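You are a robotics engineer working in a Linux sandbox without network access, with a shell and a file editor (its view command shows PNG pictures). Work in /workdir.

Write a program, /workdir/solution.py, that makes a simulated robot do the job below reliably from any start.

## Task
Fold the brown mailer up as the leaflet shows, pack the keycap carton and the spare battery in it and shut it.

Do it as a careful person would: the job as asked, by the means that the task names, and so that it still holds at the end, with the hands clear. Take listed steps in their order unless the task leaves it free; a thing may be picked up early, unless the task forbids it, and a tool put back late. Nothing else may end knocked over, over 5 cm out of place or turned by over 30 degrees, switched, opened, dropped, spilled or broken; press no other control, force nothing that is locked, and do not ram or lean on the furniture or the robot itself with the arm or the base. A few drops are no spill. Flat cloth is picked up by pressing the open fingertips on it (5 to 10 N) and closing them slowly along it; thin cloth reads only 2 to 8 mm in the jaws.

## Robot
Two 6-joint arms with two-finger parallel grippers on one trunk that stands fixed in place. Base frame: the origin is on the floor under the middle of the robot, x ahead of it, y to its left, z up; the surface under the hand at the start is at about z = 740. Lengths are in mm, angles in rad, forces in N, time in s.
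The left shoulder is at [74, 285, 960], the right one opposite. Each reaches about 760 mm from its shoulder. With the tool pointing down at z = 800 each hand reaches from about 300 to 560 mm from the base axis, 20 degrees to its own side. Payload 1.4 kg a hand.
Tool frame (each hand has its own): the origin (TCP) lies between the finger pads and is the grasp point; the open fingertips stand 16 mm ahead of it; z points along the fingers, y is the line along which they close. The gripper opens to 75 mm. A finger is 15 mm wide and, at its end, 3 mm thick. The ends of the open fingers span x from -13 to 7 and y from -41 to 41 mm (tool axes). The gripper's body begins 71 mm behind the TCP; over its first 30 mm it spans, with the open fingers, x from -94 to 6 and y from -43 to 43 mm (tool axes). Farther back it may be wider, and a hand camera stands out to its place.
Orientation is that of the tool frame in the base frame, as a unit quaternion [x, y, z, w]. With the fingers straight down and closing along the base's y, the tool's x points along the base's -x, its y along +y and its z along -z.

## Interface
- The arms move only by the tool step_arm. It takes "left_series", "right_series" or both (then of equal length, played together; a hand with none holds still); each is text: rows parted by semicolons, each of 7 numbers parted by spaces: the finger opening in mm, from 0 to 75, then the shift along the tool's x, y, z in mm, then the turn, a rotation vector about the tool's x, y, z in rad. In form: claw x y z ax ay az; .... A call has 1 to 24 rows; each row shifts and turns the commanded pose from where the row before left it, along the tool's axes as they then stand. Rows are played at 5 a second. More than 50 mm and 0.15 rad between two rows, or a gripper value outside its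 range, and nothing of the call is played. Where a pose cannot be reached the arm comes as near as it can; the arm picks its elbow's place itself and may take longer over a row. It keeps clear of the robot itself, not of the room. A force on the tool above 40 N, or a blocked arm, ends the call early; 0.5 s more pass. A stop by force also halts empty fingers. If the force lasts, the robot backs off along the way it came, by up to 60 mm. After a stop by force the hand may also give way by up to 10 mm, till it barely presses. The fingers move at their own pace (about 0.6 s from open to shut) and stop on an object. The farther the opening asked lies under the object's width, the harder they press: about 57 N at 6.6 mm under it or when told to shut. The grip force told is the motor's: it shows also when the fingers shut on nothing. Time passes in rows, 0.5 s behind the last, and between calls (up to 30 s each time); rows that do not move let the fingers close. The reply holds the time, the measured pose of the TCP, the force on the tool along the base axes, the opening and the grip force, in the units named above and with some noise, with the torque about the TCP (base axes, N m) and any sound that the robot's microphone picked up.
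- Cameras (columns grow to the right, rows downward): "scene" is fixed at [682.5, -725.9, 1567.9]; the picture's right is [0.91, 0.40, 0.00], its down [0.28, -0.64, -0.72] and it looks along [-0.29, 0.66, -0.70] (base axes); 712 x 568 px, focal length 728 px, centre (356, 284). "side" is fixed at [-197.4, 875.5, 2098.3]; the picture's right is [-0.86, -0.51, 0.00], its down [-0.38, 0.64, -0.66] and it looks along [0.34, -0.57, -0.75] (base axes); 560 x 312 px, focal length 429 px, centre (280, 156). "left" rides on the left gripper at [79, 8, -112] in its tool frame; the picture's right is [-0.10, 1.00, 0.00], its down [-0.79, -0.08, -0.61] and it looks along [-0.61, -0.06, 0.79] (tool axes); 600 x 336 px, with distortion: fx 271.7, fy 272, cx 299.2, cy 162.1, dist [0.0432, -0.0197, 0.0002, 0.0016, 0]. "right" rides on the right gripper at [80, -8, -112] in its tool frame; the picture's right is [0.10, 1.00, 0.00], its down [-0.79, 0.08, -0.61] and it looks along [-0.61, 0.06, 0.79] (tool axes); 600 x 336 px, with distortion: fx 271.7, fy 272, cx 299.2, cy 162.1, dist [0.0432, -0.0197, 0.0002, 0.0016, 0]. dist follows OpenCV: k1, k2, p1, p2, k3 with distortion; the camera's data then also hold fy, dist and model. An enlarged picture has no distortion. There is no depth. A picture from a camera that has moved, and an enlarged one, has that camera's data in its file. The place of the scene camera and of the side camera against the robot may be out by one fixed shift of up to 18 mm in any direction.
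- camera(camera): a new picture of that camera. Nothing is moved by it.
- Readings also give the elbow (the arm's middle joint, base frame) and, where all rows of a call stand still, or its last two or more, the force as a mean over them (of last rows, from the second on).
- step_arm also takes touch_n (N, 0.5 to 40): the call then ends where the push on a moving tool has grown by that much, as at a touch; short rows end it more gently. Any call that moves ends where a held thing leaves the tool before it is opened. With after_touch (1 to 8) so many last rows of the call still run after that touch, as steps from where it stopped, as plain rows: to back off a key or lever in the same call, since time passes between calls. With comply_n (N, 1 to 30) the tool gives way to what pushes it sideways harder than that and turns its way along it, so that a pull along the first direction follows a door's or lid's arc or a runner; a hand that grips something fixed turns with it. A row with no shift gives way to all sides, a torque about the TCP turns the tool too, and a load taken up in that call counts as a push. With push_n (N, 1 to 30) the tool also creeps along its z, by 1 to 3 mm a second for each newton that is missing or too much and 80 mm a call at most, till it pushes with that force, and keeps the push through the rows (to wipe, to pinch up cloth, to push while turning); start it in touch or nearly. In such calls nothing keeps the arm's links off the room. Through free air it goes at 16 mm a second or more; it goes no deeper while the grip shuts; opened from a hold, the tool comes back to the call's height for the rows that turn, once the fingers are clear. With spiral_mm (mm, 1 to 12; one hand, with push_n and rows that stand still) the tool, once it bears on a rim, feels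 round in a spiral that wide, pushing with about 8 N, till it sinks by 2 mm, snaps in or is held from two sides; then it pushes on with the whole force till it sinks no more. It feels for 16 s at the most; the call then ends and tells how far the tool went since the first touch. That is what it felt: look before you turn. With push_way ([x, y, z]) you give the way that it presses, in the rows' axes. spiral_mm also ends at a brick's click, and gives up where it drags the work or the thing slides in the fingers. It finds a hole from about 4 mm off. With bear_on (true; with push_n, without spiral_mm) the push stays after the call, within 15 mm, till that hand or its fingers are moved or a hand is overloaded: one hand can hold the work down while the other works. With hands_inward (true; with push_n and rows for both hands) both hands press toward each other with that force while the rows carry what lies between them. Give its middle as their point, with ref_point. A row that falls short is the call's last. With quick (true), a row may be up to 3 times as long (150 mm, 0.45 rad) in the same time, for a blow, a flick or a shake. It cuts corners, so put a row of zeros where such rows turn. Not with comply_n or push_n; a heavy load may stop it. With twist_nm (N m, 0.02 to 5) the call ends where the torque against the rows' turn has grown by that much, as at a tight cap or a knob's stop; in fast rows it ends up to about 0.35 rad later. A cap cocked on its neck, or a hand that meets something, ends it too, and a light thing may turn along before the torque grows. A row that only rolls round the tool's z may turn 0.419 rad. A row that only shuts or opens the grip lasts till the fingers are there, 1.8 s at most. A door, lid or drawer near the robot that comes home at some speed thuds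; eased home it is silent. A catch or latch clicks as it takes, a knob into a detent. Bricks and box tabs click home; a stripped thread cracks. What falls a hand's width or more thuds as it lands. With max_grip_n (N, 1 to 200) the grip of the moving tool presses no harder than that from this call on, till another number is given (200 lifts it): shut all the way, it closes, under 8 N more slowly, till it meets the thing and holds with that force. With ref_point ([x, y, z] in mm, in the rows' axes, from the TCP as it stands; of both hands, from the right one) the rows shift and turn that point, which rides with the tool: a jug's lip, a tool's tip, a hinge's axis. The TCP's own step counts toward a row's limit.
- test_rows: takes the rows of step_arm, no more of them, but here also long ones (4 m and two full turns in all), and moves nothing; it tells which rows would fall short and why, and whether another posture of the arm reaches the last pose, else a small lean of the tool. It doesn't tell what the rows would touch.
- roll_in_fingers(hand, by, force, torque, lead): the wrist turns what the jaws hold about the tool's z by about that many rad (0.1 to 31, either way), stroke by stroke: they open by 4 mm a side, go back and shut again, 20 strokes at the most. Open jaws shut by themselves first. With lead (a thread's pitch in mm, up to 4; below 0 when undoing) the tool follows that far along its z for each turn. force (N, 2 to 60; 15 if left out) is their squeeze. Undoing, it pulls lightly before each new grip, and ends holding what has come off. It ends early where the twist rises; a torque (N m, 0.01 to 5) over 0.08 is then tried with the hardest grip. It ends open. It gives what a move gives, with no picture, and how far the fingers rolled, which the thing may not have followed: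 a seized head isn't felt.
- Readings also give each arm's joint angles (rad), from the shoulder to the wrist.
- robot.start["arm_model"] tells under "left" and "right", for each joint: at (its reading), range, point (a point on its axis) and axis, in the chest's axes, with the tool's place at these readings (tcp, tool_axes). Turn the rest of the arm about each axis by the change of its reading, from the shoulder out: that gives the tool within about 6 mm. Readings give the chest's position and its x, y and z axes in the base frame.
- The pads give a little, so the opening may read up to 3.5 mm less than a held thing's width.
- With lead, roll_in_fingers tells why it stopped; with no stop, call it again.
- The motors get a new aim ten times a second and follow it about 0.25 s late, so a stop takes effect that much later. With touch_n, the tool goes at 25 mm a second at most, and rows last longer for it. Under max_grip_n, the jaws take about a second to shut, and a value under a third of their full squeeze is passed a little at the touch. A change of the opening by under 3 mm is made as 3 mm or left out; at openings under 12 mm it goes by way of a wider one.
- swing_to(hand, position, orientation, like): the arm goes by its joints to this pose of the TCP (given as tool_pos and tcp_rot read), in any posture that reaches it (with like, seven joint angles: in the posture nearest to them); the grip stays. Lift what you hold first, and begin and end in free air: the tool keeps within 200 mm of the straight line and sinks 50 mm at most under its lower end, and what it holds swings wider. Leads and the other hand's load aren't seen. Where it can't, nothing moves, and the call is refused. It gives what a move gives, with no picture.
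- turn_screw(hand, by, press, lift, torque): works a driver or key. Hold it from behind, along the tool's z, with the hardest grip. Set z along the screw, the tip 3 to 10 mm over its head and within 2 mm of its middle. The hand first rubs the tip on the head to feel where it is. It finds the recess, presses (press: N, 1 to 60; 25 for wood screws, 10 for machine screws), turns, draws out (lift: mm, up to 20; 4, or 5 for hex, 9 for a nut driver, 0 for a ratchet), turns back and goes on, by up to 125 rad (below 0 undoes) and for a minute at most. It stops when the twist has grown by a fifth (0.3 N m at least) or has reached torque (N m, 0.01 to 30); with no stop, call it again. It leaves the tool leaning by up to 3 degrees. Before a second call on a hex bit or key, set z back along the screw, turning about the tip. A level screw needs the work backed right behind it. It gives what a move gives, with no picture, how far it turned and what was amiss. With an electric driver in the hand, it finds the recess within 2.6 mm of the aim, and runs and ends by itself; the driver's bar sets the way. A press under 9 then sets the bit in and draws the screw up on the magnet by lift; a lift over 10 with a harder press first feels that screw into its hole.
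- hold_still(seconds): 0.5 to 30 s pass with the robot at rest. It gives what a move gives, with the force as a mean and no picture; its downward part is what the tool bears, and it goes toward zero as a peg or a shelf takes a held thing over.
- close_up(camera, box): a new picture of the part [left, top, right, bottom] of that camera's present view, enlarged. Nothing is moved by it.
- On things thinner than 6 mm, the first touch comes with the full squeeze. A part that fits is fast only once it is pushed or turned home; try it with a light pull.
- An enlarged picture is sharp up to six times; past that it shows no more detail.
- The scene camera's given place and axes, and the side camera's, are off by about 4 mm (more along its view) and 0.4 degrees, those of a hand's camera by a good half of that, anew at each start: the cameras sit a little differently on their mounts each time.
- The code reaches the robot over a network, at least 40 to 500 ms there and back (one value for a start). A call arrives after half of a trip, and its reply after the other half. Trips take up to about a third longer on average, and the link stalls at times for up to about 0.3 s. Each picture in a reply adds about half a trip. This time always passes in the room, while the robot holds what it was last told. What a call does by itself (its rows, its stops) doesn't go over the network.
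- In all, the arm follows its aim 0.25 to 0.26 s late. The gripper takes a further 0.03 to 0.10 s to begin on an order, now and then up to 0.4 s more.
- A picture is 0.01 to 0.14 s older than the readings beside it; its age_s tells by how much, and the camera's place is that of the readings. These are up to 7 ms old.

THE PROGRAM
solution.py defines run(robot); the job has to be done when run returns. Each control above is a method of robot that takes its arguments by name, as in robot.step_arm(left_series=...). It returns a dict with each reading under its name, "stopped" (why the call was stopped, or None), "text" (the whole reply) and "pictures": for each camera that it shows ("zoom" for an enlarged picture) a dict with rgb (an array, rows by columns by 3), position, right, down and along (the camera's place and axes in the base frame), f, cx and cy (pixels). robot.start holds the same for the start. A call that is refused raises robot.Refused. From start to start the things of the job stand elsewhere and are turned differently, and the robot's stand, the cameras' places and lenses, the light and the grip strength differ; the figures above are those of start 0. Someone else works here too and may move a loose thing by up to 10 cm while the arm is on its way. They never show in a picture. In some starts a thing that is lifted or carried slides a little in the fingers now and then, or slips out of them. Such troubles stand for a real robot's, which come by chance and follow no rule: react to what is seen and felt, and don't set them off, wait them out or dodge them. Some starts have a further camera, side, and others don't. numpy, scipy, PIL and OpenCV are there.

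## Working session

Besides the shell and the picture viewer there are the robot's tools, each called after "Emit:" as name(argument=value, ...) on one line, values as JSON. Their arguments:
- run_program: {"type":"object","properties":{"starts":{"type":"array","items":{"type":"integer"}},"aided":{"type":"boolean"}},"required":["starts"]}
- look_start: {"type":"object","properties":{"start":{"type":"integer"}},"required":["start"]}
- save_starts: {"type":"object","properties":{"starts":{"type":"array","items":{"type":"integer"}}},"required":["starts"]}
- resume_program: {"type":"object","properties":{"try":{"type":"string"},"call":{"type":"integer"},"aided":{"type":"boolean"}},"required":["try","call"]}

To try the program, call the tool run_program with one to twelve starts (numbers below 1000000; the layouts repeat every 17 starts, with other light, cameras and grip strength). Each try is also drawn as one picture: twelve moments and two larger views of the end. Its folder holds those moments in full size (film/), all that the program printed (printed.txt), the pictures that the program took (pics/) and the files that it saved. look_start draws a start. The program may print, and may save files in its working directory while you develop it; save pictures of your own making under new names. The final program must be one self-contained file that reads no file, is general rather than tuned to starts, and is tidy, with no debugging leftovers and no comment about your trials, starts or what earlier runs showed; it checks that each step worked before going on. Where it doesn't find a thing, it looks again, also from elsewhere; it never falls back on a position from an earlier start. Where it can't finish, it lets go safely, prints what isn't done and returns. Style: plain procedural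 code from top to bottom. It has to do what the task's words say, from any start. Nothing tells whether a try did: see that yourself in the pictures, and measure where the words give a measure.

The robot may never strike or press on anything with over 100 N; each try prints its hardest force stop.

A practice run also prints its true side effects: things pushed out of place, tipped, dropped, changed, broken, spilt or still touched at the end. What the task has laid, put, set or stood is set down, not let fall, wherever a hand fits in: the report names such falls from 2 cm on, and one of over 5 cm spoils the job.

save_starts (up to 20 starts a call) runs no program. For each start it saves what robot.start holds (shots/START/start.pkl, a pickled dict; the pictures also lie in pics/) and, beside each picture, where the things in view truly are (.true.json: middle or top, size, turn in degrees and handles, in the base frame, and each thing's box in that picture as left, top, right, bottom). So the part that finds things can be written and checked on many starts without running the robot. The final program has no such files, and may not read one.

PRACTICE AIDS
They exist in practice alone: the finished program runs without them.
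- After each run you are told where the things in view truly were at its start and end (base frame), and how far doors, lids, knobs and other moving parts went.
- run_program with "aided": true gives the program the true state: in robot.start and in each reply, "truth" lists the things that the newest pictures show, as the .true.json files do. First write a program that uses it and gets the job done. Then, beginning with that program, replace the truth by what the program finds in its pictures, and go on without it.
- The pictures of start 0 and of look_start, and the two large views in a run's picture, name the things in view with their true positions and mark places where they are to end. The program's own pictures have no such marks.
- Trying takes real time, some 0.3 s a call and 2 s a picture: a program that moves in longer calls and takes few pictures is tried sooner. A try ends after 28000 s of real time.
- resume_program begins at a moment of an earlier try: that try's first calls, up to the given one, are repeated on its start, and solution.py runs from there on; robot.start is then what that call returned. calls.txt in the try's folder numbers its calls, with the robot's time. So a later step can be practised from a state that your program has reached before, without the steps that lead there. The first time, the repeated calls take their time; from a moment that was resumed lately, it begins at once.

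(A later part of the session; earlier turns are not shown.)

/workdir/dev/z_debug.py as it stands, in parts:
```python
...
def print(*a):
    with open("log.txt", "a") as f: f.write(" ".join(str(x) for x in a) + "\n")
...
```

```bash
cd /workdir; cut -c1-200 runs/071_start5/log.txt | head -50; grep -E "look|peek6[0-9]" runs/070_start5/log.txt | cut -c1-150 | tail -18
```

```text
resumed achieve lock the side wall R 249 miss 3.6
== achieve lock the side wall R #249 t502
 look0 #262 t541 lift_side_flap:1093 sh0.64 0.1s box [379  -7 268] moved [1 0 0] err [ 0.7 -0.8  0.2] Rinner=11 Rtop=11 Router=45 Lbe=94 Rfe=101 Rbe=97 back=85 front=87 Lfe=101
  peek1 #266 roll_side_wall:1118 box [-1  0] -0 Rinner=1 Rtop=1 Router=38 lid=-19 | H -27 2 7 (3 1 -19) W 187 1 37 (-1.1 1.4 -1.9) g0
  peek2 #268 roll_side_wall:1119 box [-1  0] -0 Rinner=3 Rtop=4 Router=89 | H -27 2 7 (3 1 -19) W 87 6 111 (-2.3 1.5 -3.3) g0
  peek3 #270 roll_side_wall:1120 box [-1  0] -0 Rinner=12 Rtop=89 Router=87 | H -27 2 7 (3 1 -19) W 42 2 62 (-0.2 1.3 -4.4) g64
  peek4 #272 roll_side_wall:1121 box [-1  0] -0 Rinner=54 Rtop=95 Router=91 Rfe=94 Rbe=94 | H -27 2 7 (3 1 -19) W 57 6 30 (-3.5 2.2 -5.9) g31
  peek5 #274 pinch_side_wall:1127 box [-1  0] -0 Rinner=111 Rtop=69 Rfe=90 Rbe=90 | H -27 2 7 (3 1 -19) W 84 7 18 (-1.5 3.2 -6.9) g8
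  peek6 #276 pinch_side_wall:1129 box [-1  0] -0 Rinner=106 | H -27 2 7 (3 1 -19) W 82 7 15 (2.5 0.5 -3.5) g13
  peek7 #278 pinch_side_wall:1130 box [-1  0] -0 | H -28 1 6 (1 1 -19) W 84 1 91 (0.4 0.8 0.0) g34
  peek8 #280 press_side_wall:1139 box [0 0] -0 Rinner=62 Rtop=52 Router=51 Rbe=88 | H -153 -21 146 (1 1 -4) W 141 -7 120 (-0.3 0.8 -2.1) g40
  peek9 #282 press_side_wall:1140 box [0 0] -0 Rinner=69 Rtop=50 Router=54 Rfe=92 Rbe=96 | H -154 -21 147 (1 1 -4) W 77 -0 68 (-0.3 1.2 -18.1) g40
  peek10 #284 press_side_wall:1141 box [0 0] -0 Rinner=62 Router=51 | H -154 -20 147 (1 1 -4) W 83 -2 101 (-0.3 0.3 1.3) g40
 look11 #288 t587 achieve:1477 sh0.65 1.5s box [380  -7 268] moved [1 0 0] err [1.5 0.4 0.2] Rinner=62(-21)! Rtop=50(-27)! Router=51(+3) lid=-20 Rbe=96(-6)
  peek12 #291 roll_side_wall:1118 box [ 0 -1] -0 | H -27 -1 6 (1 1 -18) W 172 2 63 (-0.6 1.0 -1.3) g0
  peek13 #293 roll_side_wall:1119 box [ 0 -1] -0 | H -27 -1 6 (1 1 -18) W 83 7 113 (-1.5 1.5 -3.0) g0
  peek14 #295 roll_side_wall:1120 box [ 0 -1] -0 Rinner=59 Rtop=68 Router=28 Rfe=80 | H -27 -1 6 (1 1 -18) W 62 -2 55 (-3.6 1.8 -5.8) g61
  peek15 #297 roll_side_wall:1121 box [ 0 -1] -0 Rinner=92 Rtop=78 Rfe=107 Rbe=106 back=83 front=85 | H -27 -1 6 (1 1 -18) W 49 5 27 (-1.3 1.4 -2.8) g32
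  peek16 #299 pinch_side_wall:1127 box [ 0 -1] -0 Rtop=76 Router=9 Rfe=92 Rbe=92 back=81 front=83 | H -27 -1 6 (1 1 -19) W 83 2 12 (-0.4 2.1 -3.2) g2
  peek17 #301 pinch_side_wall:1129 box [ 0 -1] -0 Rinner=89 Rtop=47 Router=-0 Rfe=89 Rbe=89 | H -27 -1 6 (1 1 -19) W 88 6 10 (1.4 1.4 -5.3) g13
  peek18 #303 pinch_side_wall:1130 box [ 0 -1] -0 Rinner=62 Rtop=51 Router=13 | H -27 -1 6 (1 1 -18) W 84 -1 90 (0.7 1.0 0.0) g34
  peek19 #305 press_side_wall:1139 box [ 0 -1] -0 | H -152 -23 143 (0 1 -1) W 141 -8 122 (-0.9 1.6 -3.8) g40
  peek20 #307 press_side_wall:1140 box [ 2 -6] -2 Rfe=96 front=93 | H -152 -22 144 (0 1 -2) W 77 -4 56 (-0.2 0.1 -13.9) g40
  peek21 #309 press_side_wall:1141 box [ 2 -6] -2 Rfe=94 front=87 | H -152 -22 144 (0 1 -2) W 84 -1 100 (-0.4 0.3 1.6) g40
 look22 #313 t637 achieve:1477 sh0.68 1.8s box [373  -8 266] moved [-7 -1 -2] err [-0.1  0.4 -0.2] Rinner=62(-7) Rtop=51(+5) Router=14 lid=-20(-2)
 look23 #322 t663 lift_side_flap:1093 sh0.21 0.2s box [374  -8 266] moved [1 0 0] err [-0.2 -0.3 -1.1] Rinner=62(-52)! Rtop=53(-41)! Router=24(+11)! Rbe=93(-2)
lock the side wall: the side flap's edge slipped off the finger
 look24 #329 t680 achieve:1477 sh0.68 1.7s box [375  -7 267] moved [1 0 1] err [ 0.5 -0.  -0.3] Rinner=62(-6) Rtop=53(+5) Router=24 lid=-20
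Not finished: could not lock the side wall
  peek25 #332 end box [ 0 -1] +0 | H -117 -20 145 (0 1 -1) W 116 -21 146 (-0.3 0.6 -1.4) g0
done t680 calls 332 real 249
 look19 #90 t142 slide_mailer:897 sh0.73 0.5s box [408   5 178] moved [25 11 -9] err [ 0.3  0.8 -0.5]
 look26 #107 t165 slide_mailer:897 sh0.75 0.5s box [395   5 197] moved [ 29  16 -10] err [-1.6  1.3 -0.5]
 look33 #124 t188 slide_mailer:897 sh0.74 2.4s box [394  -2 216] moved [ 47  23 -15] err [-0.2  0.1  0. ]
 look38 #137 t208 slide_mailer:897 sh0.72 0.5s box [358 -18 234] moved [16 15 -6] err [0.  0.2 0. ]
 look45 #154 t231 slide_mailer:897 sh0.72 2.0s box [385 -54 248] moved [ 50   1 -17] err [-0.2 -0.1 -0.5]
 look51 #169 t252 slide_mailer:897 sh0.73 1.9s box [385 -59 251] moved [ 47   1 -14] err [ 0.   0.3 -0.3]
 look56 #182 t271 slide_mailer:897 sh0.70 1.9s box [382 -58 252] moved [ 44   2 -13] err [-0.5  1.3 -0.3]
  peek60 #191 slide_stroke:884 box [ 1 -2] +1 | H -167 -110 61 (-0 0 -0) W 195 26 63 (0.1 0.5 -1.0) g0
 look61 #195 t289 slide_mailer:897 sh0.75 1.7s box [379 -59 253] moved [ 41   1 -12] err [-0.5 -0.5 -0.4]
  peek62 #198 slide_stroke:875 box [-1  0] +0 | H -196 -30 4 (0 1 -8) W 195 28 6 (-0.7 1.0 -10.3) g0
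  peek63 #200 slide_stroke:878 box [ 1 -4] +1 | H -174 -95 4 (2 -4 -5) W 195 28 6 (-2.0 2.8 -11.1) g0
  peek64 #202 slide_stroke:878 box [ 1 -4] +1 | H -171 -109 4 (2 -4 -5) W 197 29 6 (-1.9 2.9 -11.2) g0
  peek65 #204 slide_stroke:884 box [ 1 -4] +1 | H -172 -108 62 (0 0 -1) W 195 28 62 (0.3 0.6 -1.1) g0
 look66 #208 t308 slide_mailer:897 sh0.73 1.8s box [375 -59 254] moved [ 37   1 -11] err [ 0.3 -0.3 -0.4]
  peek67 #211 slide_stroke:875 box [0 0] +0 | H -195 -29 4 (0 1 -8) W 195 29 6 (-0.8 1.2 -11.0) g0
  peek68 #213 slide_stroke:878 box [ 1 -4] +1 | H -178 -87 4 (2 -4 -5) W 196 30 6 (-2.1 2.6 -11.1) g0
  peek69 #215 slide_stroke:878 box [ 1 -4] +1 | H -174 -103 4 (2 -4 -5) W 198 30 6 (-2.0 2.6 -10.8) g0
 look71 #221 t326 slide_mailer:897 sh0.71 0.4s box [369 -58 255] moved [ 31   2 -10] err [-2.4  0.1  0.1]
```

```bash
cd /workdir; tail -12 runs/058_start0/printed.txt | cut -c1-250; grep -n -A8 "^def seat" runs/058_start0/solution.py | cut -c1-300; tail -12 runs/059_start0/printed.txt | cut -c1-250;  grep -n -A10 "^def seat" runs/059_start0/solution.py | cut -c1-300; grep -E "pinched|seated|width|\[up" runs/06[0-6]_start0/printed.txt runs/057_start0/printed.txt| cut -c1-200; ls runs/056_start0/pics | tail -12
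```

```text
[flap rest t=408 #235] box [0 0 0] +0 innerL=1 topL=2 | H -31 -4 5 (2 1 -19 |21|) W 213 -1 128 (1.4 -0.9 3.0)
[outer 90 t=413 #238] box [0 0 0] +0 innerL=4 outerL=91 topL=6 | H -31 -4 5 (2 1 -19 |21|) W 83 6 108 (0.7 -0.9 3.5)
[roll 45 t=415 #240] box [0 0 0] +0 innerL=14 topL=41 | H -31 -5 5 (2 1 -19 |21|) W 67 5 92 (-0.4 -0.2 -0.8)
[roll 90 t=417 #242] box [0 0 0] +0 outerL=84 topL=92 | H -31 -5 5 (2 1 -19 |21|) W 72 3 52 (1.1 -1.0 0.2)
[roll 120 t=418 #244] box [0 0 0] +0 front=91 bearL=101 fearL=115 innerL=36 outerL=91 topL=79 | H -31 -4 5 (2 1 -19 |21|) W 65 3 43 (-2.0 1.5 -6.5)
[roll 150 t=420 #246] box [0 0 0] +0 bearL=94 fearL=96 innerL=54 topL=96 | H -31 -5 4 (2 1 -19 |22|) W 73 6 24 (-3.4 0.6 -3.4)
[pinched t=423 #248] box [0 0 0] +0 back=88 bearL=89 fearL=89 innerL=74 outerL=89 topL=90 | H -31 -5 4 (2 1 -19 |22|) W 81 7 23 (0.9 1.2 -3.1)
width 19.7
  #249 TEXT heard: click, click
  #249 TEXT stopped in row 13 (left hand): the held thing left the tool; the commanded pose is now the measured one
STOP stopped in row 13 (left hand): the held thing left the tool; the commanded pose is now the measured one []
[halt t=427 #252] box [1 4 0] -2 innerL=100 outerL=90 topL=80 | H -28 -4 7 (3 1 -20 |4|) W 88 14 17 (-0.5 8.8 -21.9)
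[over t=442 #259] box [0 0 0] +0  | H -171 -11 99 (0 -0 0 |3|) W 246 -62 88 (0.4 -1.0 2.9)
held 37.8 17.0
[down t=454 #265] box [0 0 0] +0  | H -172 -11 98 (0 -0 0 |3|) W 49 1 12 (-0.2 0.4 -0.0)
[placed t=459 #269] box [0 0 0] +0  | H -172 -12 99 (0 -0 0 |2|) W 170 -22 113 (-0.1 0.0 0.5)
spare battery [-47.    1.5  12. ] 91.6 0
keycap carton [394.5 -41.9   8. ] 85.6 0
[over t=466 #273] box [0 0 0] +0  | H -200 -19 113 (-1 -1 2 |3|) W 395 -41 90 (-0.1 0.1 -0.4)
held 48.9 16.3
[down t=480 #279] box [0 0 0] +0  | H -199 -19 113 (-0 -1 2 |2|) W 24 -0 9 (-0.1 -0.2 0.1)
[placed t=485 #283] box [0 0 0] +0  | H -199 -19 113 (-0 -1 1 |3|) W 173 -18 117 (-0.5 -0.2 -0.6)
spare battery [-47.    1.5  12. ] 91.6 0
keycap carton [28.  -1.7 11. ] 180.6 0
420:def seat():
421-    K = lambda f, n=4: way(PH, RH, F=[f, 0, -16], n=n)
422-    R = ori(-90, 1, -25); C = lambda g, x=85, z=8.5, **k: way([x, 4, z], R, g, **k)
423-    expect(top=90, inner=90); move(mm=5, work=[C(31, 75, 10, F=[-2, 0, -1]), C(0, n=4), C(0, n=5)]); truth("pinched", upd=False); print("width", S["r"][hand("work") + "_grip_width"])
424-    R1 = ori(-90, 0, -43); palm = np.array([6, 0, -56.]); Pm = lambda z, f, g=9, **k: way([85, -20, z], R1, g, palm, -f * UP, **k)
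425-    move(work=[C(9, n=4)]); move(work=[Pm(72, 0, mm=7), Pm(64, 4, n=3), Pm(64, 15, n=6), Pm(64, 15, n=2)]); truth("seated", upd=False)
426-    move(hold=[K(0, 6)], work=[Pm(66, 0, n=6), Pm(66, 0, 30, n=2), way([85, 0, 90], R, 30), way([170, -10, 100], ori(-45, 20, -15), 0)]); truth("up")
427-def world(p, R, g=None, at=TIP, F=ZERO, **k): return dict(p=np.array(p, float), R=R, g=g, at=at, F=np.array(F, float), **k)
428-def pick(c, yaw, width, back):
429-    h = hand("work"); c = np.array([c[0], c[1], 740.]); best = []
430-    for e in (hdir(yaw), -hdir(yaw)):
runs/062_start0/printed.txt:[pinched t=555 #334] box [0 0 1] +0 lid=-17 tuck=4 | H -199 -9 108 (-1 -0 2 |3|) W 44 92 183 (0.6 0.0 0.4)
runs/062_start0/printed.txt:width 2.1
runs/063_start0/printed.txt:[pinched t=555 #334] box [0 1 0] +0 lid=-19 tuck=7 | H -49 95 183 (-1 -0 0 |3|) W 152 -11 170 (-0.6 0.3 -0.9)
runs/063_start0/printed.txt:width 2.1
runs/064_start0/printed.txt:[pinched t=555 #334] box [0 1 0] +0 tuck=9 | H -34 99 189 (-1 -1 0 |6|) W 152 -11 170 (-0.7 0.4 -0.9)
runs/064_start0/printed.txt:width 2.1
runs/065_start0/printed.txt:[pinched t=555 #334] box [0 1 0] +0 tuck=8 | H -34 99 190 (-0 -0 0 |2|) W 152 -12 170 (-0.4 0.1 -0.6)
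runs/065_start0/printed.txt:width 2.1
runs/066_start0/printed.txt:[pinched t=555 #334] box [0 2 0] +0 lid=-19 tuck=7 | H -24 98 194 (-1 -0 0 |2|) W 201 -2 200 (-0.4 0.4 -0.5)
runs/066_start0/printed.txt:width 2.1
242_zoom.json
242_zoom.png
245_right.json
245_right.png
247_right.json
247_right.png
249_right.json
249_right.png
250_zoom.json
250_zoom.png
252_right.json
252_right.png
```

```bash
cd /workdir; cat dev/dry2.py | cut -c1-260
```

```text
"""dry run of the sources: reach, joint limits and clearances"""
import sys, glob, pickle
src = "".join(open(f).read() for f in sorted(glob.glob('/workdir/src/*.py'))); exec(compile(src, 'solution.py', 'exec'))
_c = open('/workdir/dev/clear.py').read(); _c = _c[:_c.index('def check(')].replace("fk(h, q, True)", "chain(h, q)").replace("[.3, .5, .1]", "np.array([.3, .5, .1])"); exec(_c)
np.set_printoptions(precision=1, suppress=True, linewidth=200)
FREE = 20; ALL = False
def setup(d='/workdir/runs/067_start0'):
    st = pickle.load(open(d + '/start.pkl', 'rb')); begin(type("R", (), dict(start=st)))
def play(Q, **kw):
    n = max(len(s) for s in Q.values()); lim = {}; near = {}; gp = cg = (999, 0); dqm = (0, 0, ''); zmin = xmin = 999
    tree, N = scene_tree({k: round(S["x"][i]) for k, i in CREASE.items()}); bp, bR = np.r_[S["x"][BOX:BOX + 2], TABLE], turn(UP, S["x"][BOX + 2])
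    for k in range(n):
        for h, st in Q.items():
            q, dq, g, F = st[min(k, len(st) - 1)]; S["q"][h] = q; S["push"][h] = F; S["grip"][h] = g; S["sent"][h] = q + dq
        if k % 2 and k < n - 1: continue
        X = {}; C = {}
        for h in HANDS:
            q = S["q"][h]; Xw, back = arm_pts(h, q, 2 * round(S["grip"][h] / 2)); X[h] = (Xw - bp) @ bR; C[h] = arm_pts(h, S["sent"][h], 2 * round(S["grip"][h] / 2))[0]
            if h not in Q: continue
            dqm = max(dqm, (np.degrees(np.abs(S["sent"][h] - q).max()), np.degrees(np.linalg.norm(rotvec(fk(h, q)[1] @ fk(h, S["sent"][h])[1].T))), h[0]))
            L = S["arm"][h]["limits"]; qs = S["sent"][h]; m = np.minimum(qs - L[:, 0], L[:, 1] - qs); lim[h] = min(lim.get(h, (9, 0)), (m.min(), m.argmin()))
            zmin = min(zmin, X[h][back > 80, 2].min()); low = C[h][C[h][:, 2] < 915]; xmin = min(xmin, low[:, 0].min() if len(low) else 999)
            if tree:
                d, i = tree.query(X[h][back > FREE], distance_upper_bound=16); ok = np.isfinite(d)
                for p in set(N[i[ok]]): key = h[0] + ":" + p.replace(" ", ""); near[key] = min(near.get(key, (99,)), (d[ok][N[i[ok]] == p].min() - 1.5, k))
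        gp = min(gp, (cKDTree(X["left"]).query(X["right"], distance_upper_bound=80)[0].min(), k)); cg = min(cg, (cKDTree(C["left"]).query(C["right"], distance_upper_bound=80)[0].min(), k))
    f = sys._getframe(2)
    t = " ".join(filter(None, [" ".join("%s-lim%.2f(j%d)" % (h[0], *v) for h, v in lim.items() if v[0] < .1), "gap%.0f@%d" % gp if gp[0] < 25 else "", "CMD%.0f@%d" % cg if cg[0] < 25 else "", "dq%.1f/%.1f%s" % dqm if dqm[0] > 11 else "", "z%.0f" % zmin if zmin
    if t or ALL: print("  %s:%d rows %d" % (f.f_code.co_name, f.f_lineno, n), t)
    D["rows"] += n + 3
D = dict(rows=0)
def look(ranges={}, cameras=(1, 2, 3)):
    if len(cameras) > 1: use_frame(S["x"][BOX:BOX + 3])
def wait(s): pass
def true_joints(h): return S["q"].get(h, read_joints(h))
def at(pose, **angles):
    S["x"][BOX:BOX + 3] = pose; use_frame(pose); expect({k.replace("_", " "): v for k, v in angles.items()})
def go(f, *a):
    print(f.__name__, S["side"])
    try: f(*a)
    except Trouble as t: print("  TROUBLE", t, [(x.name, x.lineno) for x in __import__("traceback").extract_tb(t.__traceback__)][1:3])
    rest()
```

```bash
cd /workdir; sed -n 1,30p dev/clear.py | cut -c1-330; grep -E "pinched|seated|width|\[up|palm|TEXT" runs/057_start0/printed.txt| cut -c1-200;  grep -n -A8 "^def seat" runs/057_start0/solution.py | cut -c1-300; ls runs/056_start0/pics | head -40 | tr '\n' ' '
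```

```text
import cv2, itertools
from functools import lru_cache
from scipy.spatial import cKDTree
def grid(a, b, s=5): return np.linspace(a, b, max(2, int(abs(b - a) / s) + 1))
@lru_cache(None)
def hand_pts(h, g):
    P = []
    for b in grid(0, 87, 4):
        t = min(24, 2.5 + .167 * b if b < 27 else 7 + .4 * (b - 27))
        for x in grid(max(-94, -6 - .93 * b - max(0, b - 47) * .4), 6.5, 6):
            for y in (g / 2, g / 2 + t): P += [(x, y, 16 - b), (x, -y, 16 - b)]
    for x in grid(-94, 6, 8):
        for y in grid(-43, 43, 8): P += [(x, y, -71), (x, y, -101)]
    for z in grid(-101, -195, 10):
        for a in grid(0, 6.1, .35): P.append((-44.5 + 33 * np.cos(a), 33 * np.sin(a), z))
    c = np.array([79, 8 if h == "left" else -8, -112.]); al = np.array([-.61, 0, .79]); dn = np.array([-.79, 0, -.61])
    for a in (-13, 0, 13):
        for b in (-13, 0, 13):
            for d in (-28, -14, 0): P.append(c + a * dn + [0, b, 0] + d * al)
    for t in grid(0, 1, .08):
        for y in (-6, 6): P.append(np.array([-10, y, -115]) * (1 - t) + (c - 20 * al + [0, y, 0]) * t)
    return np.array(P, float)
def cyl(a, b, r):
    R = frame(b - a, [.3, .5, .1]); t = np.linspace(0, 2 * np.pi, 16, endpoint=False); ring = r * (np.outer(np.cos(t), R[:, 0]) + np.outer(np.sin(t), R[:, 1]))
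    return np.vstack([a + (b - a) * s + ring for s in grid(0, 1, 12 / np.linalg.norm(b - a))] + [a + ring / 2, b + ring / 2])
def arm_pts(h, q, g):
    p, R, pts, axs = fk(h, q, True); P = hand_pts(h, g); w = p + R @ [-44.5, 0, -166]; d = unit(pts[4] - w)
    A = [P @ R.T + p, cyl(w - 40 * d, w + 90 * d, 33), cyl(pts[3] - 35 * axs[3], pts[3] + 35 * axs[3], 33), cyl(pts[3], w + 30 * d, 30), cyl(pts[3], pts[2], 42)]
    X = np.vstack(A); back = np.r_[16 - P[:, 2], np.full(len(X) - len(P), 300)]
    return X, back
237_right.json 237_right.png 239_right.json 239_right.png 241_right.json 241_right.png 242_zoom.json 242_zoom.png 245_right.json 245_right.png 247_right.json 247_right.png 249_right.json 249_right.png 250_zoom.json 250_zoom.png 252_right.json 252_right.png 
```

```bash
cd /workdir; python3 -c "
import cv2,numpy as np
a=cv2.imread('runs/056_start0/pics/250_zoom.png'); b=cv2.imread('runs/056_start0/pics/249_right.png'); print(a.shape,b.shape)
b=cv2.resize(b,None,fx=a.shape[0]/b.shape[0],fy=a.shape[0]/b.shape[0]); cv2.imwrite('pics/v.png',np.hstack([a,b]))"; cut -c1-200 runs/057_start0/printed.txt | tail -12
```

```text
(568, 712, 3) (336, 600, 3)
[ready t=387 #217] box [0 2 0] +0  | H -32 -6 4 (1 1 -18 |21|) W 199 -31 80 (-0.1 0.1 0.8)
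table 5.873935639584488
[touch t=393 #221] box [0 0 1] +0  | H -29 -5 5 (4 1 -18 |22|) W 148 -18 11 (-4.6 0.6 0.1)
[rocked t=395 #223] box [0 0 0] +0 back=89 | H -29 -5 5 (4 1 -18 |22|) W 128 -22 19 (0.5 -0.5 2.8)
[yawed t=397 #225] box [0 0 0] +0  | H -29 -5 5 (4 1 -18 |22|) W 121 -3 22 (1.5 -0.8 3.2)
[flap 30 t=400 #227] box [0 0 0] +0 wingL=5 | H -29 -5 5 (4 1 -18 |21|) W 117 2 73 (0.7 -0.6 1.6)
[flap 55 t=402 #229] box [0 0 0] +0  | H -29 -5 5 (4 1 -18 |21|) W 117 4 104 (0.2 -0.1 0.5)
NEED outerL
[halt t=402 #232] box [0 0 0] +0  | H -29 -5 5 (4 1 -18 |21|) W 117 4 104 (0.2 -0.1 0.5)
```

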